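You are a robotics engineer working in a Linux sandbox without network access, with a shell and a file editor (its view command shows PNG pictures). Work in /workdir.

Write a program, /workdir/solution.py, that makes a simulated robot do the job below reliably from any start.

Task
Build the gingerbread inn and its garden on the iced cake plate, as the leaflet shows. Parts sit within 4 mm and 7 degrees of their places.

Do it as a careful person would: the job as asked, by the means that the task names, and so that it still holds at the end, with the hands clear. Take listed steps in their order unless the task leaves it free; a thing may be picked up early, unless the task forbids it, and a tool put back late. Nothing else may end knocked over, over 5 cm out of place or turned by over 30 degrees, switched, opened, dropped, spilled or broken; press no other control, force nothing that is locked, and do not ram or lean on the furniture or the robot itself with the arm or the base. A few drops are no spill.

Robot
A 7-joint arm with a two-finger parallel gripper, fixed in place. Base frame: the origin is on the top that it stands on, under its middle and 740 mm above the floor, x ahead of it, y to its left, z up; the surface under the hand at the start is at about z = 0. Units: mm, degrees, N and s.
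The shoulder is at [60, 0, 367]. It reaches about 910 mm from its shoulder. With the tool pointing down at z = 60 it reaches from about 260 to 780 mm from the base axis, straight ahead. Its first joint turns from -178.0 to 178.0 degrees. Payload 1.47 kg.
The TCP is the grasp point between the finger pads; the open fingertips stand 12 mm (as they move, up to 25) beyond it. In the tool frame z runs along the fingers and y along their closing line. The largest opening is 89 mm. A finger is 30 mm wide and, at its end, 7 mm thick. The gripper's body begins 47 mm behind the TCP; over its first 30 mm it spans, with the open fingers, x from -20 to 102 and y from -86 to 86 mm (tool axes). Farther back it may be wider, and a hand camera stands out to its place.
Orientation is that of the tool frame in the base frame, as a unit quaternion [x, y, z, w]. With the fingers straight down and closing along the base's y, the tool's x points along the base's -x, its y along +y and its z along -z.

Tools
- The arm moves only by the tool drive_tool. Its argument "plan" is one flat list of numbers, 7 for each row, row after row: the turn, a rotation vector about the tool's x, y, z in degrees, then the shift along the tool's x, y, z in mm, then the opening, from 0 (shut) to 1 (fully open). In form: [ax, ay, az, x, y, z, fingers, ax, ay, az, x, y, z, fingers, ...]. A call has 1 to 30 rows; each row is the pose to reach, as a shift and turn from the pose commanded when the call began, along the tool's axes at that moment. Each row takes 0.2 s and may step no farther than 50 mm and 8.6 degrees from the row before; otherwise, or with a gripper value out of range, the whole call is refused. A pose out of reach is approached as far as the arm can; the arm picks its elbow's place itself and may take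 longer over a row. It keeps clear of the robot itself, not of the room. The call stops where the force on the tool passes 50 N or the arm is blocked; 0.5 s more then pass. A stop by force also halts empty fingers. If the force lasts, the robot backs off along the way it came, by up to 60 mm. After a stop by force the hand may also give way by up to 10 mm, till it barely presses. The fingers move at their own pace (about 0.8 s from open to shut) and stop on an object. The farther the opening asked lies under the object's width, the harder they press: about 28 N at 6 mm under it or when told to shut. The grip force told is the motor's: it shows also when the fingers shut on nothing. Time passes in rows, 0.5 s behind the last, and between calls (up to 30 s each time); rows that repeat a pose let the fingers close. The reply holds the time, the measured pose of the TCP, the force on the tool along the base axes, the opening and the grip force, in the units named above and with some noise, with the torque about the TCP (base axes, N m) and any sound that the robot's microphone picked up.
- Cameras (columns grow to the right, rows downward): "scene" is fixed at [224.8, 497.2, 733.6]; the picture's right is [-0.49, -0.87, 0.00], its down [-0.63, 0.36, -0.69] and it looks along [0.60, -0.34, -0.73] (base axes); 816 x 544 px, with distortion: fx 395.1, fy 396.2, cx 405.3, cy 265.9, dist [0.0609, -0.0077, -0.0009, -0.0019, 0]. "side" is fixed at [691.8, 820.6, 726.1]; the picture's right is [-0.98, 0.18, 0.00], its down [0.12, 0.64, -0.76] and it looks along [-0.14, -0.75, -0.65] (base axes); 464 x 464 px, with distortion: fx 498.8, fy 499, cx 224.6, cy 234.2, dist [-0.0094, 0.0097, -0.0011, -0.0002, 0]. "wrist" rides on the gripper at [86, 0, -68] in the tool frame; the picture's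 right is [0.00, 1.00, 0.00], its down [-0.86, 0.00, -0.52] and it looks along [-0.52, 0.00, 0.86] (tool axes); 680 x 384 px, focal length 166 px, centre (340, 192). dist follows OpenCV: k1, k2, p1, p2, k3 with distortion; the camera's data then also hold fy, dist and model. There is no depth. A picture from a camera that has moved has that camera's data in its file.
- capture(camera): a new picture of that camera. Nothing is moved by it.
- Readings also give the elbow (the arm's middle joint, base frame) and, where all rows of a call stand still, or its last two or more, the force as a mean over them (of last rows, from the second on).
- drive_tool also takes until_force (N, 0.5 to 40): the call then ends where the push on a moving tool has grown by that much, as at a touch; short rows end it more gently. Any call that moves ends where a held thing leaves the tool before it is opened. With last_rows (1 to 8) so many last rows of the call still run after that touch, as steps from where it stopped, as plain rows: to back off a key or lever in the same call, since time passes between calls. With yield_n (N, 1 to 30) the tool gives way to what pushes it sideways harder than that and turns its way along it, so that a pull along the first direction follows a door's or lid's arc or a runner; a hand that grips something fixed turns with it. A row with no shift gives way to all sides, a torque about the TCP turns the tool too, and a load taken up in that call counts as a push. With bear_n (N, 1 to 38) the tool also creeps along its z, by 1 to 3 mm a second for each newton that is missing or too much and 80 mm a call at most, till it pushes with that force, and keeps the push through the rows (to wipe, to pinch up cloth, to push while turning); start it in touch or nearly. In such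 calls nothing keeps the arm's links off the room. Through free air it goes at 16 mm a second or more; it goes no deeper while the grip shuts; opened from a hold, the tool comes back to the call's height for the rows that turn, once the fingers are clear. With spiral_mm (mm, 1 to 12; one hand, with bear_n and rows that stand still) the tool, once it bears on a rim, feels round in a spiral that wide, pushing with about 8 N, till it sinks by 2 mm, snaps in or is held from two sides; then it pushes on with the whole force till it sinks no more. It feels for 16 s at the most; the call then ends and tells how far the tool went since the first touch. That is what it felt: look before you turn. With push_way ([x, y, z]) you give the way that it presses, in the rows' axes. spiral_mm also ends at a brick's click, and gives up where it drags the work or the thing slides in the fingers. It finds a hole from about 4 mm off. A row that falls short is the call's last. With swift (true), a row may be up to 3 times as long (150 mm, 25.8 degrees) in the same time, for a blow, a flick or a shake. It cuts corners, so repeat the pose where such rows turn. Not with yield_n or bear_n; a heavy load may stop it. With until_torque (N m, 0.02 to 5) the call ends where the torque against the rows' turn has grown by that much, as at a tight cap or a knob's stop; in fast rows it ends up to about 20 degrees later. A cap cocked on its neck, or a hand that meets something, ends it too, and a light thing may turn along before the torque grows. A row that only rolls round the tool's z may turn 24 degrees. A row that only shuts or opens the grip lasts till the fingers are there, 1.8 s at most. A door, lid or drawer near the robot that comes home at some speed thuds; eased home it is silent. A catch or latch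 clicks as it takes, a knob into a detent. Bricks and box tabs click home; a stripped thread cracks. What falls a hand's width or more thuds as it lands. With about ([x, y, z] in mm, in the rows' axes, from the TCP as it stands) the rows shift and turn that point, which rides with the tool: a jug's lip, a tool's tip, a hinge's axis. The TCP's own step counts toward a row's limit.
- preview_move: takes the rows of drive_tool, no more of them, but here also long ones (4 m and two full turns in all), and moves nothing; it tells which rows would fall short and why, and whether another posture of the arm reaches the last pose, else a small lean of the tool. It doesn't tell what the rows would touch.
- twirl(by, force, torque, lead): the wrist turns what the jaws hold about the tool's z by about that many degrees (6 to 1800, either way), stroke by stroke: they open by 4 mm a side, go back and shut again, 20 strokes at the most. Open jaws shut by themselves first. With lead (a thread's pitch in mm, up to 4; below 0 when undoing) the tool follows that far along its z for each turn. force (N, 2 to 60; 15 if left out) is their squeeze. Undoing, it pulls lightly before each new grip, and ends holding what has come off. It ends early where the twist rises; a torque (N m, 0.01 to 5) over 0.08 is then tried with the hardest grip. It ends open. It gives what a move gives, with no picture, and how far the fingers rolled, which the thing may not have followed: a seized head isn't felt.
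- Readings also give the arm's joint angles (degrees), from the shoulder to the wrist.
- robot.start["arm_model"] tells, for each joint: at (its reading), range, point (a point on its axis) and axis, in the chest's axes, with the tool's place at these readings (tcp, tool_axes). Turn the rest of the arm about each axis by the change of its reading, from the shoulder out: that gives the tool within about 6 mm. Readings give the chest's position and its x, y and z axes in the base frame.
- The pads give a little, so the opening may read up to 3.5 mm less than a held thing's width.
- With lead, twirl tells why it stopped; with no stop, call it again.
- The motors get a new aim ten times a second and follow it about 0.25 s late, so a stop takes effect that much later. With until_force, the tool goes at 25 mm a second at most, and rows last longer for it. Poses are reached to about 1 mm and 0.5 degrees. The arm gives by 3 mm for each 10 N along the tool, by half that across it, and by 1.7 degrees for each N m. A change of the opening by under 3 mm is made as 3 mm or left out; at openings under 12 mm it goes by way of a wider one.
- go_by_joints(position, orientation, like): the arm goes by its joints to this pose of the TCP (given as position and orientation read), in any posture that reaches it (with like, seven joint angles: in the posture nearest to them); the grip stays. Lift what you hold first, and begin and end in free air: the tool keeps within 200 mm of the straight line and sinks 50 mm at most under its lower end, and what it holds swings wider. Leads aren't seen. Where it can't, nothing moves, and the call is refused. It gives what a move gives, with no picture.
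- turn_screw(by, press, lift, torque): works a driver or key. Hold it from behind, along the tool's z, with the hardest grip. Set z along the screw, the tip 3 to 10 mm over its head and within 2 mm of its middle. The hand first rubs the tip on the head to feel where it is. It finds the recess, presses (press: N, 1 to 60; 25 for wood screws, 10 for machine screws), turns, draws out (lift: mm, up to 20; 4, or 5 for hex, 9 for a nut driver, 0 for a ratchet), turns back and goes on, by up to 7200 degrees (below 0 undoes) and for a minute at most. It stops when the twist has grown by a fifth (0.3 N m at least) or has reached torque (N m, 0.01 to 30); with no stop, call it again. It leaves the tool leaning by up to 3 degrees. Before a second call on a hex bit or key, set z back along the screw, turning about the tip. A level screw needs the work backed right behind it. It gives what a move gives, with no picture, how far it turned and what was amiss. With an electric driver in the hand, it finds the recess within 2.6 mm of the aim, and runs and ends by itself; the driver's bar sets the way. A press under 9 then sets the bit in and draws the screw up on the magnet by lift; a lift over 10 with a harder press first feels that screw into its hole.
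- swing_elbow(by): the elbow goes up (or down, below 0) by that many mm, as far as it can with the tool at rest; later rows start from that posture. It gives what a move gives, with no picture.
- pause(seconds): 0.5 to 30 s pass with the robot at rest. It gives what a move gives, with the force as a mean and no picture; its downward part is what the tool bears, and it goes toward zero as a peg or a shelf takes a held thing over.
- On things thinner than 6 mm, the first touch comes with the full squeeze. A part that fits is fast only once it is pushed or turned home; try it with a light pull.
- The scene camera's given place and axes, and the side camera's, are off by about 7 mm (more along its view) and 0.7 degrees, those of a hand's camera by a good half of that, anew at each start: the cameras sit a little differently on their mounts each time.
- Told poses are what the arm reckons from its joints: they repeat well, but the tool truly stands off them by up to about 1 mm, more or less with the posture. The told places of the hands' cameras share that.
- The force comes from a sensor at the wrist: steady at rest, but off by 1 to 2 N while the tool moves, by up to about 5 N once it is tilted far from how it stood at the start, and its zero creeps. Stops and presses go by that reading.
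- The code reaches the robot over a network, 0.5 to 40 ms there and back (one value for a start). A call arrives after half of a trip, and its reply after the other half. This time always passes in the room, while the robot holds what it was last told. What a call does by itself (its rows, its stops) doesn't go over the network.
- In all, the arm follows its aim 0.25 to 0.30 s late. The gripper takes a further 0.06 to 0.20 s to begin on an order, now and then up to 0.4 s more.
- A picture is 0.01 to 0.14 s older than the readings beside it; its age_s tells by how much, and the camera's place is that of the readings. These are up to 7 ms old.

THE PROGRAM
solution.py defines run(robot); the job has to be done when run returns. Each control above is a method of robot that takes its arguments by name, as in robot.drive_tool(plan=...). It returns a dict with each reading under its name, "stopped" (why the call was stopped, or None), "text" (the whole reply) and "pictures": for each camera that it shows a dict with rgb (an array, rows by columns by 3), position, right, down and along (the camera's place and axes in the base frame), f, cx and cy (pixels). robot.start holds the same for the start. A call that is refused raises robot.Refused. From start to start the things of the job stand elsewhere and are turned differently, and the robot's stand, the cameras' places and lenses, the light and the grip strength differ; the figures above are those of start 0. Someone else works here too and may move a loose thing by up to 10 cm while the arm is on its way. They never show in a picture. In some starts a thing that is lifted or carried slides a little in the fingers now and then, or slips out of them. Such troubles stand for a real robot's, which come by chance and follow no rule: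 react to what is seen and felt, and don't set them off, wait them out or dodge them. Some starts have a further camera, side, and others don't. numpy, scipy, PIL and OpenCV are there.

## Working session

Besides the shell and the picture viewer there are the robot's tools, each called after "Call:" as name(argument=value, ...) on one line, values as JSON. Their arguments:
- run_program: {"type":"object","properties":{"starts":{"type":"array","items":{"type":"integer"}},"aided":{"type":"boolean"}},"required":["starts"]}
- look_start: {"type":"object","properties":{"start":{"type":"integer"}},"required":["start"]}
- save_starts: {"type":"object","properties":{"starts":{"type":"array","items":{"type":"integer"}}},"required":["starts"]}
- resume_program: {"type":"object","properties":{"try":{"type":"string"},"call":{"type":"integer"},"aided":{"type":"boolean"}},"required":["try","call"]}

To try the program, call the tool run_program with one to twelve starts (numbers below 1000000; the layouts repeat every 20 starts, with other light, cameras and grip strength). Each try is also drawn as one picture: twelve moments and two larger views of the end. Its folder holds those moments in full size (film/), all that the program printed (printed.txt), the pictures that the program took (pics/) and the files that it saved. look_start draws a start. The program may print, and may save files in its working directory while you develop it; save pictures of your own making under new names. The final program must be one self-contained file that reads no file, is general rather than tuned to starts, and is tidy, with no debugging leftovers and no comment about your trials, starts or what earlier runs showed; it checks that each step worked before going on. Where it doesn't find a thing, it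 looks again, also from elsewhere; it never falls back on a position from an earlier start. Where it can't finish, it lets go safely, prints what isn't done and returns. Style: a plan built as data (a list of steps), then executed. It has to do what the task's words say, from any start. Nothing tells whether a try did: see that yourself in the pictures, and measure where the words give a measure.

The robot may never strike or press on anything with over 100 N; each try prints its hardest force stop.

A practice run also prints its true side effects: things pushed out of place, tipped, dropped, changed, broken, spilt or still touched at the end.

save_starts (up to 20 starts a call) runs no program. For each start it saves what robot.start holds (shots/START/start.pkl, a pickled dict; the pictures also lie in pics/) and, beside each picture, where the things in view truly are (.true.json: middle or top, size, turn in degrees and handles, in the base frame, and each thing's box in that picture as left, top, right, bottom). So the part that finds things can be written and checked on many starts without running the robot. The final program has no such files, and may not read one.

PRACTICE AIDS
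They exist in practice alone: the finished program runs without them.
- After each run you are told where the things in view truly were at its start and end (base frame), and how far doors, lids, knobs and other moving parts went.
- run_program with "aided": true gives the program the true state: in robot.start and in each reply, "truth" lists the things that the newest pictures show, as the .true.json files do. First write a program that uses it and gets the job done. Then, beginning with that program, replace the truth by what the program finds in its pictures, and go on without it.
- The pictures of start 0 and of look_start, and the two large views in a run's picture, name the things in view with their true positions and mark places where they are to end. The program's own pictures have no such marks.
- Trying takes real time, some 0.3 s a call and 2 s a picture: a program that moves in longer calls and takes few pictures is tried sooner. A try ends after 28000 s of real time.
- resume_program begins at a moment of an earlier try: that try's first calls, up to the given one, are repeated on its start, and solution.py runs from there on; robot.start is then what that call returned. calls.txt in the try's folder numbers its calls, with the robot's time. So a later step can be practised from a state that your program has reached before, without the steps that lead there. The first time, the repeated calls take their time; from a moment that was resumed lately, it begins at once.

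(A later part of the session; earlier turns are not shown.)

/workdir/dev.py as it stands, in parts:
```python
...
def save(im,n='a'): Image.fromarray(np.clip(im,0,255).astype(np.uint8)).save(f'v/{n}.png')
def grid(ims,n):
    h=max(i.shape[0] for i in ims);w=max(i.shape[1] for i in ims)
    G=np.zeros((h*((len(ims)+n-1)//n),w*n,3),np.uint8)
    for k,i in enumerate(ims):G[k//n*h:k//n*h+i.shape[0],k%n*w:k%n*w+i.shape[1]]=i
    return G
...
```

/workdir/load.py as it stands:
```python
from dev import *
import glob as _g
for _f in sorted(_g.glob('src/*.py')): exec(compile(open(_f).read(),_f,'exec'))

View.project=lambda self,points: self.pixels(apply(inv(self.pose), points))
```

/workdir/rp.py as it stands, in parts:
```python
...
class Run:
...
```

```bash
cd /workdir && export OMP_NUM_THREADS=1 && python3 pk.py 022 023 024 025; cat src/c_vis.py
```

```text
fence#10       n24 fit x -0.03±0.32 | err with fit  0.19 rms 0.58 max 1.6 | without  0.16 rms 0.46 max 1.4 | 0.3: 0.48 | y -0.36±0.75 yaw ±0.27
fence#11       n28 fit x  0.09±0.32 | err with fit  0.02 rms 0.51 max 1.0 | without  0.11 rms 0.47 max 1.2 | 0.3: 0.46 | y -0.33±0.67 yaw ±0.24
gable#4        n31 fit x -0.10±0.37 | err with fit  0.35 rms 0.69 max 1.4 | without  0.26 rms 0.72 max 1.6 | 0.3: 0.69 | y -0.13±0.79 yaw ±0.07
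gable#5        n30 fit x -0.06±0.46 | err with fit  0.14 rms 0.61 max 1.2 | without  0.08 rms 0.80 max 1.6 | 0.3: 0.72 | y -0.18±0.84 yaw ±0.08
pointed fir#8  n30 fit x -0.08±0.60 | err with fit  0.07 rms 0.64 max 1.4 | without -0.01 rms 0.75 max 1.9 | 0.3: 0.66 | y 0.07±0.56 yaw ±0.56
pointed fir#9  n32 fit x -0.32±0.68 | err with fit  0.35 rms 0.95 max 2.7 | without  0.04 rms 0.62 max 1.5 | 0.3: 0.65 | y -0.03±0.87 yaw ±0.60
roof#2         n29 fit x  0.32±0.50 | err with fit -0.22 rms 0.64 max 1.5 | without  0.10 rms 0.58 max 1.4 | 0.3: 0.53 | y -0.24±0.89 yaw ±0.12
roof#3         n31 fit x  0.09±0.47 | err with fit -0.02 rms 0.60 max 1.4 | without  0.07 rms 0.41 max 1.0 | 0.3: 0.42 | y -0.27±0.74 yaw ±0.22
sign#12        n27 fit x  0.17±0.34 | err with fit -0.08 rms 0.54 max 1.3 | without  0.10 rms 0.48 max 1.1 | 0.3: 0.46 | y 0.01±0.97 yaw ±0.28
split fir#6    n31 fit x -0.25±0.53 | err with fit  0.23 rms 0.68 max 1.5 | without -0.02 rms 0.53 max 1.5 | 0.3: 0.51 | y -0.09±0.68 yaw ±0.50
split fir#7    n33 fit x -0.07±0.44 | err with fit  0.05 rms 0.60 max 1.4 | without -0.02 rms 0.65 max 1.8 | 0.3: 0.60 | y -0.12±1.00 yaw ±0.37
stick#13       n33 fit x -0.03±0.35 | err with fit  0.25 rms 0.59 max 1.6 | without  0.22 rms 0.53 max 1.4 | 0.3: 0.53 | y 0.88±0.34 yaw ±0.02
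stick#14       n30 fit x -0.09±0.36 | err with fit  0.32 rms 0.57 max 1.3 | without  0.23 rms 0.56 max 1.3 | 0.3: 0.54 | y 0.88±0.41 yaw ±0.02
wall#0         n31 fit x -0.19±0.62 | err with fit  0.40 rms 0.72 max 1.9 | without  0.20 rms 0.58 max 1.2 | 0.3: 0.55 | y -0.19±0.86 yaw ±0.32
wall#1         n26 fit x -0.13±0.46 | err with fit  0.17 rms 0.61 max 1.3 | without  0.04 rms 0.62 max 1.5 | 0.3: 0.58 | y -0.16±0.73 yaw ±0.15


# ---------------------------------------------------------------- pictures

# Each stuff's colour as log(red / green), log(blue / green) and a scaled log of its brightness.
COLOURS = {
    "board": (-0.25, -0.09, 0.0), "icing": (0.02, -0.06, 0.2), "wood": (0.24, -0.4, 0.11),
    "path": (0.31, -0.45, 0.08), "biscuit": (0.55, -0.55, -0.17), "fir": (-0.44, -0.66, -0.2),
    "mint": (0.06, -0.1, 0.18), "red": (1.2, -0.17, -0.06), "yellow": (0.28, -1.45, -0.02),
    "purple": (0.58, 0.62, -0.01), "orange": (0.7, -0.95, -0.02), "finger": (0.02, -0.06, -0.45),
    "stripe": (0.55, -0.15, 0.05), "other": (0.1, -0.15, 0.2),
}
TRIMS = {"biscuit": "icing", "fir": "icing", "mint": "stripe"}
STUFFS = list(COLOURS)
PALETTE = np.array([COLOURS[s] for s in STUFFS])


def tints(rgb):
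    log = np.log(np.maximum(rgb, 0) + 8.0)
    return np.stack([log[..., 0] - log[..., 1], log[..., 2] - log[..., 1], 0.1 * log.sum(-1) - 1.4], -1)


class View:
    """A picture with its camera. A hand camera sits on a mount, which rides on the tool as it then stood."""

    def __init__(self, picture, mount=None, opening=OPEN):
        self.rgb = np.asarray(picture["rgb"], np.float32)[..., :3]
        self.size = self.rgb.shape[1::-1]
        self.focal = np.array([picture["f"], picture.get("fy", picture["f"])], float)
        self.centre = np.array([picture["cx"], picture["cy"]], float) - 0.5
        self.dist = np.array(picture["dist"], float) if picture.get("dist") is not None else None
        told = shift(*picture["position"])
        told[:3, :3] = Rotation.from_matrix(np.array([picture[k] for k in ("right", "down", "along")]).T).as_matrix()
        self.carrier = Frame(told @ inv(MOUNT) if mount else told)
        self.mount = mount or Frame(np.eye(4))
        self.hand = hand_solids(self.carrier, opening) if mount else []
        grid = np.dstack(np.meshgrid(np.arange(self.size[0]), np.arange(self.size[1]))).astype(np.float32)
        self.rays = ((grid - self.centre) / self.focal).astype(np.float32)
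        if self.dist is not None:
            goal = self.rays.copy()
            for _ in range(6):
                self.rays += goal - self.bend(self.rays)

    @property
    def pose(self):
        """The camera's frame: right, down and along."""
        return self.carrier.pose @ self.mount.pose

    def bend(self, q):
        """The lens's distortion."""
        k1, k2, p1, p2, k3 = self.dist
        x, y = q[..., 0], q[..., 1]
        r2 = np.minimum(x * x + y * y, 2.5)
        gain = 1 + r2 * (k1 + r2 * (k2 + r2 * k3))
        return np.stack([x * gain + 2 * p1 * x * y + p2 * (r2 + 2 * x * x),
                         y * gain + p1 * (r2 + 2 * y * y) + 2 * p2 * x * y], -1)

    def pixels(self, points):
        """Pixels of points given in the camera's frame."""
        q = points[..., :2] / np.maximum(points[..., 2:], 1e-3)
        return (q if self.dist is None else self.bend(q)) * self.focal + self.centre

    def inside(self, uv, margin=1):
        return ((uv >= margin) & (uv <= np.array(self.size) - 1 - margin)).all(-1)

    def sample(self, uv, image=None):
        flat = uv.reshape(-1, uv.shape[-2], 2).astype(np.float32)
        image = self.rgb if image is None else image
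        out = cv2.remap(image, flat, None, cv2.INTER_LINEAR, borderMode=cv2.BORDER_REPLICATE)
        return out.reshape(uv.shape[:-1] + image.shape[2:])

    def clip(self, polygon):
        """The part of a polygon (camera's frame) that lies in the picture's pyramid."""
        wide, high = 1.05 * np.array(self.size) / 2 / self.focal + 0.05
        for plane in ((1, 0, wide), (-1, 0, wide), (0, 1, high), (0, -1, high)):
            side = polygon @ plane
            if (side > 0).all():
                continue
            kept = []
            for i in range(len(polygon)):
                if side[i - 1] * side[i] < 0:
                    kept.append(polygon[i - 1] + (polygon[i] - polygon[i - 1]) * side[i - 1] / (side[i - 1] - side[i]))
                if side[i] > 0:
                    kept.append(polygon[i])
            if len(kept) < 3:
                return None
            polygon = np.array(kept)
        return polygon

    def draw(self, bodies):
        """For each pixel the number of the body that shows there (or -1), and 1 / depth."""
        label = np.full(self.size[::-1], -1, np.int16)
        near = np.zeros(self.size[::-1], np.float32)
        back = inv(self.pose)
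        for number, body in enumerate(bodies):
            T, shape = back @ body.pose, body.shape
            points = apply(T, shape.points)
            uv = self.pixels(points)
            seen = self.inside(uv, -10) & (points[:, 2] > 1)
            if not seen.any() and (points[:, 2].max() < 1 or np.ptp(shape.points, axis=0).max() < 70):
                continue
            normals = shape.normals @ T[:3, :3].T
            reach = (normals * apply(T, shape.anchors)).sum(1)
            for k in np.flatnonzero(reach < -1e-3):
                face = shape.faces[k]
                corners = uv[face]
                if not seen[face].all() or (self.dist is not None and np.ptp(corners, axis=0).max() > 120):
                    polygon = self.clip(points[face])
                    if polygon is None:
                        continue
                    polygon = np.linspace(polygon, np.roll(polygon, -1, 0), 6, False, axis=1).reshape(-1, 3)
                    corners = self.pixels(polygon)
                x0, y0 = np.maximum(corners.min(0).astype(int), 0)
                x1, y1 = np.minimum(corners.max(0).astype(int) + 2, self.size)
                if x1 <= x0 or y1 <= y0:
                    continue
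                mask = np.zeros((y1 - y0, x1 - x0), np.uint8)
                cv2.fillPoly(mask, [np.rint((corners - (x0, y0)) * 16).astype(np.int32)], 1, cv2.LINE_8, 4)
                n = normals[k] / reach[k]
                depth = np.minimum(self.rays[y0:y1, x0:x1] @ n[:2].astype(np.float32) + n[2],
                                   1 / max(points[face, 2].min(), 1))
                front = (mask > 0) & (depth > near[y0:y1, x0:x1])
                near[y0:y1, x0:x1][front] = depth[front]
                label[y0:y1, x0:x1][front] = number
        return label, near


def lookup(image, uv):
    x = np.clip(np.rint(uv[..., 0]).astype(int), 0, image.shape[1] - 1)
    y = np.clip(np.rint(uv[..., 1]).astype(int), 0, image.shape[0] - 1)
    return image[y, x]


class Edges:
    """Points on a body's visible edges in one view, each with the edge that the picture shows near it."""

    def __init__(self, view, bodies, number, drawn, reach, creases=False, spacing=3.0):
        self.view, self.body = view, bodies[number]
        self.expected = 0
        if self.lay_out(bodies, number, drawn, creases, spacing):
            self.search(reach)
        else:
            self.points, self.plain = np.zeros((0, 3)), np.zeros(0, bool)
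            self.seen = self.out = np.zeros((0, 2))

    def lay_out(self, bodies, number, drawn, creases, spacing):
        """Strews points along the edges that should show. An edge is plain where its two sides are of one colour."""
        view, shape = self.view, self.body.shape
        label, near = drawn
        T = inv(view.pose) @ self.body.pose
        eye = inv(T)[:3, 3]
        facing = (shape.normals * (eye - shape.anchors)).sum(1) > 0
        left, right = facing[shape.edges[:, 2]], facing[shape.edges[:, 3]]
        chosen = (left != right) | (left & right & shape.creased & creases)
        edges, rim, left = shape.edges[chosen], (left != right)[chosen], left[chosen]
        ends = np.where(left[:, None], edges[:, :2], edges[:, 1::-1])
        a, b = shape.points[ends[:, 0]], shape.points[ends[:, 1]]
        pa, pb = apply(T, a), apply(T, b)
        length = np.minimum(norm(view.pixels(pa) - view.pixels(pb), axis=1), 500)
        counts = (length / spacing + 0.7).astype(int)
        which = np.repeat(np.arange(len(edges)), counts)
        if not len(which):
            return False
        share = (np.arange(len(which)) - (np.cumsum(counts) - counts)[which] + 0.5) / counts[which]
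        seen = pa[which] + (pb - pa)[which] * share[:, None]
        uv = view.pixels(seen)
        along = view.pixels(seen + 1e-3 * (pb - pa)[which]) - uv
        along /= np.maximum(norm(along, axis=1), 1e-9)[:, None]
        out = np.c_[-along[:, 1], along[:, 0]]
        keep = view.inside(uv, 5) & (seen[:, 2] > 15)
        keep &= (lookup(label, uv - 1.5 * out) == number) & (lookup(label, uv - 0.4 * out) == number)
        beyond = lookup(label, uv + 2 * out)
        farthest = np.minimum(lookup(near, uv + 1.5 * out), lookup(near, uv))
        keep &= farthest * (0.975 * seen[:, 2] - 1) < 1
        stuffs = np.array([STUFFS.index(b.stuff) for b in bodies] + [-1])
        keep &= (stuffs[beyond] == stuffs[lookup(label, uv + 3.2 * out)]) & (beyond >= 0)
        keep &= stuffs[beyond] != STUFFS.index("other")
        self.step = PALETTE[stuffs[beyond]] - PALETTE[stuffs[number]]
        self.plain = norm(self.step, axis=1) < 0.2
        keep &= np.where(self.plain, creases, rim[which])
        self.points = (a[which] + (b - a)[which] * share[:, None])[keep]
        self.uv, self.out, self.step, self.plain = uv[keep], out[keep], self.step[keep], self.plain[keep]
        self.expected = int((~self.plain).sum())
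        return keep.any()

    def search(self, reach):
        """Finds the colour step by its hue, then places it to a fraction of a pixel by its steepest rise."""
        view, rows = self.view, np.arange(len(self.points))
        along = self.out[:, ::-1] * (1, -1)

        def profiles(middle, offsets):
            line = middle[:, None] + offsets[:, None] * self.out[:, None]
            return sum(view.sample(line + k * along[:, None]) for k in (-1, 0, 1)) / 3

        offsets = np.arange(-reach - 1.5, reach + 1.6, 0.5)
        tint = tints(profiles(self.uv, offsets))
        change = tint[:, 6:] - tint[:, :-6]
        size = np.maximum(norm(self.step, axis=1), 0.2)[:, None]
        rise = (change * self.step[:, None]).sum(-1) / size
        astray = np.sqrt(np.maximum((change ** 2).sum(-1) - rise ** 2, 0))
        score = (np.minimum(rise, 1.3 * size) - 0.4 * astray) / size
        best = np.argmax(score * (1 - 0.3 * (offsets[3:-3] / reach) ** 2), 1)
        found = self.plain | (score[rows, best] > 0.3)
        middle = self.uv + np.where(self.plain, 0, offsets[3:-3][best])[:, None] * self.out

        offsets = np.arange(-2.5, 2.51, 0.25)
        line = profiles(middle, offsets)
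        contrast = line[:, -4:].mean(1) - line[:, :4].mean(1)
        size = np.maximum(norm(contrast, axis=1), 1e-6)
        level = (line * contrast[:, None]).sum(-1) / size[:, None]
        slope = level[:, 4:] - level[:, :-4]
        peak = 2 + np.argmax(slope[:, 2:-2], 1)
        top = slope[rows, peak]
        weight = np.maximum(slope - 0.4 * top[:, None], 0) * (abs(np.arange(slope.shape[1]) - peak[:, None]) <= 4)
        place = (weight * offsets[2:-2]).sum(1) / np.maximum(weight.sum(1), 1e-6)
        found &= top > np.where(self.plain, 9, 5)
        self.seen = (middle + place[:, None] * self.out)[found]
        self.points, self.out, self.plain = self.points[found], self.out[found], self.plain[found]


class Marks:
    """The edge points of several bodies in one view, taken together in the frame that they ride on."""

    def __init__(self, view, frame, edges):
        self.view, self.frame = view, frame
        self.points = np.vstack([apply(inv(frame.pose) @ e.body.pose, e.points) for e in edges])
        self.seen, self.out = np.vstack([e.seen for e in edges]), np.vstack([e.out for e in edges])
        self.plain = np.concatenate([e.plain for e in edges])
        self.expected = sum(e.expected for e in edges)

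    def misfit(self):
        """Pixels from each edge point to the edge seen."""
        uv = self.view.pixels(apply(inv(self.view.pose) @ self.frame.pose, self.points))
        return ((uv - self.seen) * self.out).sum(1)

    def hits(self):
        return int((abs(self.misfit()[~self.plain]) < 1.2).sum())


def solve(misfit, spread, start, tolerance, rounds=3):
    """Robust least squares. misfit(x) is in pixels; spread is how far each x is expected to lie from 0."""
    x = np.array(start, float)
    for _ in range(rounds):
        r = misfit(x)
        J = np.array([(misfit(x + 1e-3 * e) - r) / 1e-3 for e in np.eye(len(x))]).T
        dx = np.zeros(len(x))
        for _ in range(8):
            w = 1 / (1 + ((r + J @ dx) / tolerance) ** 2) ** 2 / (1.5 * tolerance) ** 2
            H = J.T @ (J * w[:, None]) + np.diag(spread ** -2)
            dx = -np.linalg.solve(H, J.T @ (w * r) + x / spread ** 2)
        x += dx
        if abs(dx).max() < 0.05:
            break
    return x


def adjust(views, bodies, loose, reaches):
    """Moves the loose frames, each within its six spreads, till the bodies on them cover their edges in the
    views. reaches are the search widths of the rounds, in pixels. Gives each frame's edge points found
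    and expected."""
    frames, spread = list(loose), np.concatenate(list(loose.values())).astype(float)
    starts = [f.local for f in frames]

    def settle(x):
        for n, frame in enumerate(frames):
            frame.local = starts[n] @ from_six(x[6 * n:6 * n + 6])

    def misfit(x):
        settle(x)
        return np.concatenate([m.misfit() for m in marks] + [np.zeros(1)])

    x = np.zeros(len(spread))
    for reach in reaches:
        marks = []
        for view in views:
            shown = bodies + view.hand
            drawn = view.draw(shown)
            found = collections.defaultdict(list)
            for number in np.unique(drawn[0][drawn[0] >= 0]):
                body = shown[number]
                alone = body in loose or (isinstance(body, Part) and body.local is not body.home)
                frame = body if alone else body.parent
                if frame in loose and body.name not in ("table", "hand") and body.stuff != "other":
                    found[frame].append(Edges(view, shown, number, drawn, reach, creases=reach <= 2))
            marks += [Marks(view, frame, edges) for frame, edges in found.items()]
        x = solve(misfit, spread, x, max(0.7, reach / 3))
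        settle(x)
    return {f: (sum(m.hits() for m in marks if m.frame is f), sum(m.expected for m in marks if m.frame is f))
            for f in frames}


def map_of(views, grid, mark):
    """Lays the views over a grid of points; mark turns tints into values. Gives their mean and where it holds."""
    total, count = 0.0, 0.0
    for view in views:
        points = apply(inv(view.pose), grid)
        uv = view.pixels(points)
        seen = view.inside(uv) & (points[..., 2] > 0.3 * norm(points, axis=-1))
        if view.hand:
            seen &= lookup(view.draw(view.hand)[0], uv) < 0
        total = total + mark(tints(view.sample(uv, cv2.GaussianBlur(view.rgb, (0, 0), 1.0)))) * seen
        count = count + seen
    return (total / np.maximum(count, 1)).astype(np.float32), count > 0


def best_match(values, corner, step, pattern, radius, yaws):
    """Slides and turns pattern(x, y) over a map. Gives the best score (1 at most) and the pose in the plane."""
    half = int(radius / step) + 1
    x, y = np.meshgrid(*[np.arange(-half, half + 1) * step] * 2)
    padded = cv2.copyMakeBorder(values, half, half, half, half, cv2.BORDER_CONSTANT)
    best = (-np.inf, None)
    for yaw in yaws:
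        c, s = np.cos(np.radians(yaw)), np.sin(np.radians(yaw))
        template = pattern(c * x + s * y, c * y - s * x).astype(np.float32)
        _, score, _, (i, j) = cv2.minMaxLoc(cv2.matchTemplate(padded, template, cv2.TM_CCORR))
        if score / abs(template).sum() > best[0]:
            best = (score / abs(template).sum(), shift(corner[0] + i * step, corner[1] + j * step) @ turn("z", yaw))
    return best


def find_board(views):
    """The teal board with the white plate in it, anywhere on the table: a score and its pose."""
    step = 6.0
    x, y = np.meshgrid(np.arange(-500, 1100, step), np.arange(-1000, 1000, step))

    def teal(tint):
        return np.where(abs(tint[..., 1]) < 0.4, np.clip(-8 * tint[..., 0] - 0.8, -1, 1), -1)

    def pattern(x, y):
        def on(x1, y0, y1):
            return (abs(x) < x1) & (y > y0) & (y < y1)
        return np.select([on(160, -112, 112), on(390, -210, 119.5), on(430, -250, 160)], [-1, 1, -1], 0)

    values = map_of(views, np.dstack([x, y, np.full(x.shape, BOARD_TOP + 4)]), teal)[0]
    yaw = heading(best_match(values, (x.min(), y.min()), step, pattern, 500, range(0, 360, 6))[1][:, 0])
    return best_match(values, (x.min(), y.min()), step, pattern, 500, yaw + np.arange(-5, 5.1, 1))
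```

```bash
cd /workdir && cat inj.py; echo ----; cat runs/028_start85/printed.txt; tail -30 runs/030_start85/solution.py; cat runs/030_start85/printed.txt | head -20; tail -3 runs/029_start85/calls.txt runs/030_start85/calls.txt; wc -l runs/028_start85/calls.txt; cat src/d_seek.py
```

```text
# ==== practice only: let parts fall on purpose, and go on past steps that can't be done
REPEATS = 4
_I = dict(rng=None, row=None, seen=set())
_PROB = dict(wall=.12, gable=.12, roof=.12, ridge=.4, fence=.1, sign=.15, stick=.15)
_pk = Builder.pick
def _pki(self, part, grip):
    _I['rng'] = _I['rng'] or np.random.default_rng(int(abs(sum(self.arm.robot.start['pictures']['scene']['position'])) * 1000))
    _I['row'] = int(_I['rng'].integers(3, 19)) if part not in _I['seen'] and _I['rng'].random() < _PROB.get(part.kind, 0.25) else None
    _I['seen'].add(part); return _pk(self, part, grip)
Builder.pick = _pki
_ga = _Robot.__getattr__
def _gai(self, name):
    f = _ga(self, name)
    def call(**k):
        b = _S['b']
        if name == 'drive_tool' and b.held and _I['row'] is not None:
            rows = np.reshape(k['plan'], (-1, 7)).copy(); n = _I['row']
            if n < len(rows):
                _I['row'] = None; shut = rows[0, 6]; rows[n:, 6] += 9 / OPEN; log("INJECT", _name(b.held), n)
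                f(**dict(k, plan=rows[:n + 3].ravel().tolist()))
                return dict(f(plan=[0, 0, 0, 0, 0, 0, shut] * 2), stopped="dropped", gripper_force=0.0)
            _I['row'] -= len(rows)
        return f(**k)
    return call
_Robot.__getattr__ = _gai
_ex, _su, _GIVEN = Builder.execute, Builder.stand_up, set()
Builder.stand_up = lambda self, part, *a: part not in _GIVEN and _su(self, part, *a)
def _exi(self):
    for _ in range(6):
        _ex(self)
        if not self.steps_left(): break
        step = self.steps_left()[0]; log("GIVEUP", step.kind); print("GIVEUP", step.kind); kinds, k = [], step.kind
        while k in CARRIES: k = CARRIES[k]; kinds.append(k)
        self.plan = [s for s in self.plan if s is not step and (s.kind not in kinds or s in self.done.values())]
        _GIVEN.update(p for p in self.parts if step.takes(p) and not stands(p) and p not in self.done)
Builder.execute = _exi
----
With 10 of 20 parts in place: the pointed fir doesn't sit at its place.
With 9 of 20 parts in place: the split fir has left its place.
With 9 of 20 parts in place: the split fir has left the fingers.
With 9 of 20 parts in place: the split fir has left the fingers.
With 8 of 20 parts in place: the ridge has left its place.
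With 7 of 20 parts in place: the roof has left its place.
With 7 of 20 parts in place: no roof stood where the fingers could take it.
With 7 of 20 parts in place: no roof stood where the fingers could take it.
With 7 of 20 parts in place: no roof stood where the fingers could take it.
With 7 of 20 parts in place: no roof stood where the fingers could take it.
With 7 of 20 parts in place: no roof stood where the fingers could take it.
With 7 of 20 parts in place: no roof stood where the fingers could take it.
With 7 of 20 parts in place: no roof stood where the fingers could take it.
With 7 of 20 parts in place: no roof stood where the fingers could take it.
Not done: roof (step 4), ridge (step 5), split fir (step 6), pointed fir (step 7), gumdrop (step 8), gumdrop (step 8), gumdrop (step 8), gumdrop (step 8), sign (step 9), fence (step 10), fence (step 10), stick (step 11), stick (step 11)
import numpy as np
def run(robot):
    r = robot.capture(camera="wrist")
    c, s = np.cos(np.radians(139.8)), np.sin(np.radians(139.8))
    R = np.array([[c, s, 0], [-s, c, 0], [0, 0, 1]])
    print("w", r["grip_width"], "g", r["gripper_force"])
    for t in r["truth"]:
        d = R @ (np.array(t["centre"]) - r["position"])
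        if "fir" in t["name"] and abs(d[0]) < 80:
            print(t["name"], d.round(1), t["tilt"], t["yaw"])
Traceback (most recent call last):
  File "solution.py", line 6, in run
    print("w", r["grip_width"], "g", r["gripper_force"])
               ~^^^^^^^^^^^^^^
KeyError: 'grip_width'
741 runs/028_start85/calls.txt


# ---------------------------------------------------------------- finding a part that has gone astray


def likeness(tint, stuff):
    """1 where a tint is the stuff's, falling to 0. Light changes how rich a colour is more than its hue."""
    colour = PALETTE[STUFFS.index(stuff)]
    rich = norm(colour[:2])
    a, b = colour[:2] / rich
    axes = np.array([(a, b, 0), (-b, a, 0), (0, 0, 1)]).T / (0.07 + 0.17 * rich, 0.06 + 0.05 * rich, 0.15)
    return np.exp(-0.5 * (((tint - colour) @ axes) ** 2).sum(-1))


def expected_and_seen(view, bodies):
    """For each pixel the body and the stuff expected there, 1 / depth, and its tint without the colour cast."""
    shown = bodies + view.hand
    label, near = view.draw(shown)
    stuffs = np.array([STUFFS.index(b.stuff) for b in shown] + [STUFFS.index("other")])[label]
    tint = tints(cv2.GaussianBlur(view.rgb, (0, 0), 0.6))
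    neutral = np.isin(stuffs, [STUFFS.index("board"), STUFFS.index("icing")])
    if neutral.sum() > 500:
        tint -= np.median(tint[neutral] - PALETTE[stuffs[neutral]], 0)
    return label, stuffs, near, tint


def presence(views, bodies):
    """For each part that the views should show well: how much of it has its colour (1 is all)."""
    sums = collections.defaultdict(lambda: np.zeros(2))
    for view in views:
        label, _, _, tint = expected_and_seen(view, bodies)
        for number, body in enumerate(bodies):
            if isinstance(body, Part) and norm(body.pose[:3, 3] - view.pose[:3, 3]) < 280:
                stuffs = ("mint", "stripe") if body.stuff == "mint" else (body.stuff,)
                alike = np.max([likeness(tint[label == number], stuff) for stuff in stuffs], 0) > 0.05
                sums[body] += alike.sum(), len(alike)
    return {part: alike / count for part, (alike, count) in sums.items() if count > 100}


@functools.cache
def skin(shape, count):
    """Points spread evenly over a solid, each with its normal as long as the area that it stands for."""
    rng, points, normals = np.random.default_rng(0), [], []
    areas = np.array([np.cross(p, np.roll(p, -1, 0)).sum(0) / 2 for p in (shape.points[f] for f in shape.faces)])
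    for face, area in zip(shape.faces, areas):
        corners = shape.points[face]
        u = (corners[1] - corners[0]) / norm(corners[1] - corners[0])
        axes = np.array([u, np.cross(area, u) / norm(area)])
        flat = np.float32((corners - corners[0]) @ axes.T)
        wanted = max(1, round(count * norm(area) / norm(areas, axis=1).sum()))
        shares = (rng.random(2) + np.outer(range(20 * wanted), (0.7549, 0.5698))) % 1
        spots = flat.min(0) + np.ptp(flat, axis=0) * shares
        spots = spots[[cv2.pointPolygonTest(flat, tuple(spot), False) >= 0 for spot in spots]][:wanted]
        points.append(corners[0] + spots @ axes)
        normals += [area / wanted] * len(spots)
    return np.float32(np.vstack(points)), np.float32(normals)


class Traces:
    """How much each pixel of a view speaks for a part, rather than for what would show there without it."""

    def __init__(self, view, part, bodies):
        self.view, self.shape = view, part.shape
        _, stuffs, self.near, tint = expected_and_seen(view, [b for b in bodies if b is not part])

        def looks_like(stuff):
            if stuff == "other":
                return 0.4
            return np.maximum(likeness(tint, stuff), 0.25 * likeness(tint, TRIMS.get(stuff, stuff)))

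        behind = np.max([looks_like(STUFFS[n]) * cv2.dilate(np.uint8(stuffs == n), np.ones((3, 3)))
                         for n in np.unique(stuffs)], 0)
        odds = (looks_like(part.stuff) + 0.03) / (behind + 0.03)
        self.image = cv2.GaussianBlur(np.float32(np.log(odds) / 3), (0, 0), 0.8)

    def at(self, seen):
        """The image's values at points in the camera's frame; 0 where they are hidden."""
        uv = self.view.pixels(seen)
        shows = self.view.inside(uv) & (lookup(self.near, uv) * (seen[..., 2] - 2) < 1) & (seen[..., 2] > 30)
        return shows * lookup(self.image, uv)

    def total(self, poses, count):
        """For a stack of poses, the sum of the image over what would show of the part."""
        points, normals = skin(self.shape, count)
        T = np.float32(inv(self.view.pose) @ poses)
        turns, shifts = T[:, :3, :3], T[:, :3, 3]
        seen = (turns.reshape(-1, 3) @ points.T).reshape(len(T), 3, -1).transpose(0, 2, 1) + shifts[:, None]
        facing = -np.einsum("ni,nij->nj", shifts, turns) @ normals.T - (points * normals).sum(1)
        return (np.maximum(facing, 0) / np.maximum(norm(seen, axis=-1), 30) ** 3 * self.at(seen)).sum(1)


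def jiggled(poses, middle, turns, shifts):
    """Poses turned about the part's middle and shifted, along the base's axes."""
    moved = poses.copy()
    moved[:, :3, :3] = Rotation.from_rotvec(turns, degrees=True).as_matrix() @ poses[:, :3, :3]
    moved[:, :3, 3] += (poses - moved)[:, :3, :3] @ middle + shifts
    return moved


def right_way_up(part):
    """The part's pose; where it looks the same turned over, the most upright of those poses."""
    turns = {"ridge": range(0, 360, 2), "stick": (0, 180), "roof": (0, 180)}.get(part.kind, (0,))
    return min((part.pose @ shift(*part.middle) @ turn("x", a) @ shift(*-part.middle) for a in turns), key=tilt)


def locate(views, part, bodies, board, rng):
    """The pose, standing or lying anyhow, at which the part best accounts for the views; None if they don't show it."""
    traces = [Traces(view, part, bodies) for view in views]
    grid = np.mgrid[-280:281:5, -280:281:5, 4:170:5].reshape(3, -1).T + views[0].carrier.pose[:3, 3] * (1, 1, 0)
    odds = np.maximum(sum(t.at(apply(inv(t.view.pose), grid)) for t in traces) - 1.1, 0) ** 2
    if not odds.any():
        return None
    size = np.ptp(part.shape.points, axis=0).max()

    def scores(poses, count):
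        corners = part.shape.points @ poses[:, :3, :3].transpose(0, 2, 1) + poses[:, None, :3, 3]
        sunk = np.maximum((ground_under(corners, board) - corners[..., 2]).max(1) - 0.5, 0)
        score = sum(t.total(poses, count) for t in traces)
        return score - 0.03 * sunk * abs(score)

    def climb(poses, freedom):
        for rounds, kept, tries, step, count in ((8, 120, 14, 0.14, 150), (14, 30, 24, 0.07, 300),
                                                 (20, 8, 40, 0.04, 600), (12, 2, 60, 0.015, 1500)):
            poses = poses[np.argsort(-scores(poses, count))[:kept]]
            for _ in range(rounds):
                moves = rng.normal(size=(kept * tries, 6)) * rng.random((kept * tries, 1)) * freedom * step
                moves[::tries] = 0
                poses = np.repeat(poses, tries, 0)
                poses = jiggled(poses, part.middle, moves[:, :3] * 170, moves[:, 3:] * (size / 2 + 15))
                poses = poses[np.arange(kept) * tries + scores(poses, count).reshape(kept, tries).argmax(1)]
        return max(zip(scores(poses, count), poses), key=lambda pair: pair[0])

    spots = grid[rng.choice(len(grid), 6000, p=odds / odds.sum())]
    upright = np.tile(np.eye(4), (len(spots), 1, 1))
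    tumbles, yaws = Rotation.random(len(spots), rng).as_rotvec(degrees=True), rng.random((len(spots), 1)) * 180 * UP
    anyhow = jiggled(upright, part.middle, tumbles, spots - part.middle)
    upright = jiggled(upright, part.middle, yaws, spots * (1, 1, 0) + part.home[2, 3] * UP)
    free, standing = climb(np.vstack([anyhow, upright[:2000]]), 1), climb(upright[:1000], (0, 0, 1, 1, 1, 0))
    return standing[1] if standing[0] > 0.95 * free[0] else free[1]tail: option used in invalid context -- 3
```

```bash
cd /workdir && cut -c1-110 runs/028_start85/calls.txt | awk 'NR>=215 && NR<=340'
```

```text
215 422.7 s drive_tool
216 424.1 s drive_tool
217 425.8 s drive_tool
218 427.1 s drive_tool
219 429.2 s drive_tool
220 430.8 s drive_tool
221 433.1 s drive_tool
222 433.2 s capture
223 437.0 s drive_tool
224 437.0 s capture
225 442.1 s drive_tool
226 442.1 s capture
227 447.2 s drive_tool
228 447.2 s capture
229 450.4 s drive_tool
230 450.4 s capture
231 455.4 s drive_tool
232 455.5 s capture
233 460.5 s drive_tool
234 460.6 s capture
235 466.2 s drive_tool
236 466.3 s capture
237 471.3 s drive_tool
238 471.4 s capture
239 478.2 s drive_tool
240 478.2 s capture
241 484.3 s drive_tool
242 484.3 s capture
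243 489.4 s drive_tool
244 489.4 s capture
245 494.5 s drive_tool
246 494.5 s capture
247 499.0 s drive_tool
248 499.0 s capture
249 504.1 s drive_tool
250 504.1 s capture
251 509.2 s drive_tool
252 509.2 s capture
253 512.6 s drive_tool
254 512.6 s capture
255 517.7 s drive_tool
256 517.7 s capture
257 522.8 s drive_tool
258 522.8 s capture
259 528.2 s drive_tool
260 528.2 s capture
261 533.3 s drive_tool
262 533.3 s capture
263 538.4 s drive_tool
264 538.4 s capture
265 544.5 s drive_tool
266 544.5 s capture
267 549.6 s drive_tool
268 549.6 s capture
269 554.7 s drive_tool
270 554.7 s capture
271 591.3 s drive_tool
272 594.7 s drive_tool
273 594.7 s capture
274 596.3 s drive_tool
275 599.2 s drive_tool
276 600.2 s drive_tool
277 601.2 s drive_tool
278 602.6 s drive_tool
279 603.5 s drive_tool
280 604.5 s drive_tool
281 605.5 s drive_tool
282 606.5 s drive_tool
283 607.5 s drive_tool
284 608.4 s drive_tool
285 609.4 s drive_tool
286 610.4 s drive_tool
287 611.4 s drive_tool
288 612.3 s drive_tool
289 613.3 s drive_tool
290 614.3 s drive_tool
291 615.3 s drive_tool
292 616.2 s drive_tool
293 617.2 s drive_tool
294 618.2 s drive_tool
295 619.4 s drive_tool
296 620.3 s drive_tool
297 621.3 s drive_tool
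298 622.3 s drive_tool
299 623.3 s drive_tool
300 624.2 s drive_tool
301 625.2 s drive_tool
302 626.2 s drive_tool
303 627.2 s drive_tool
304 628.1 s drive_tool
305 629.1 s drive_tool
306 630.1 s drive_tool
307 631.1 s drive_tool
308 632.0 s drive_tool
309 633.0 s drive_tool
310 634.2 s drive_tool
311 635.2 s drive_tool
312 636.1 s drive_tool
313 637.1 s drive_tool
314 638.1 s drive_tool
315 639.1 s drive_tool
316 640.1 s drive_tool
317 641.0 s drive_tool
318 642.0 s drive_tool
319 643.0 s drive_tool
320 644.0 s drive_tool
321 644.9 s drive_tool
322 645.9 s drive_tool
323 646.9 s drive_tool
324 648.1 s drive_tool
325 649.0 s drive_tool
326 650.0 s drive_tool
327 651.0 s drive_tool
328 652.0 s drive_tool
329 653.1 s drive_tool
330 654.1 s drive_tool
331 655.1 s drive_tool
332 656.3 s drive_tool
333 657.2 s drive_tool
334 658.2 s drive_tool
335 659.2 s drive_tool
336 660.2 s drive_tool
337 661.1 s drive_tool
338 662.1 s drive_tool
339 663.1 s drive_tool
340 664.1 s drive_tool
```

```bash
cd /workdir && awk 'NR>=180 && NR<=224{printf "%s %s %s; ",$1,$2,substr($4,1,3)}' runs/028_start85/calls.txt; ls runs/028_start85/pics | sort -n | sed -n '48,62p' | tr '\n' ' '; cat > v85.py <<'E'
from rp import *
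R=Run('028_start85');C=[c for c in R.pics if 185<c<=228];print(C)
ims=[]
for c in C:
    im=cv2.resize(cv2.imread(R.pics[c])[40:330,160:520],None,fx=1.5,fy=1.5,interpolation=cv2.INTER_CUBIC)[...,::-1].copy();cv2.putText(im,str(c),(5,20),0,.7,(255,255,0),2);ims.append(im)
save(grid(ims,3))
E
python3 v85.py
```

```text
180 361.1 dri; 181 363.5 dri; 182 363.6 cap; 183 365.5 dri; 184 365.5 cap; 185 366.9 dri; 186 369.6 dri; 187 374.8 dri; 188 376.4 dri; 189 378.8 dri; 190 378.8 cap; 191 386.2 dri; 192 386.2 cap; 193 387.6 dri; 194 390.8 dri; 195 392.0 dri; 196 393.2 dri; 197 394.1 dri; 198 395.1 dri; 199 396.1 dri; 200 397.1 dri; 201 398.1 dri; 202 400.0 dri; 203 403.7 dri; 204 403.7 cap; 205 405.6 dri; 206 405.6 cap; 207 406.9 dri; 208 409.7 dri; 209 412.5 dri; 210 414.6 dri; 211 417.2 dri; 212 418.6 dri; 213 419.7 dri; 214 421.0 dri; 215 422.7 dri; 216 424.1 dri; 217 425.8 dri; 218 427.1 dri; 219 429.2 dri; 220 430.8 dri; 221 433.1 dri; 222 433.2 cap; 223 437.0 dri; 224 437.0 cap; 094_wrist.png 101_wrist.json 101_wrist.png 103_wrist.json 103_wrist.png 111_wrist.json 111_wrist.png 113_wrist.json 113_wrist.png 121_wrist.json 121_wrist.png 123_wrist.json 123_wrist.png 130_wrist.json 130_wrist.png [190, 192, 204, 206, 222, 224, 226, 228]
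```

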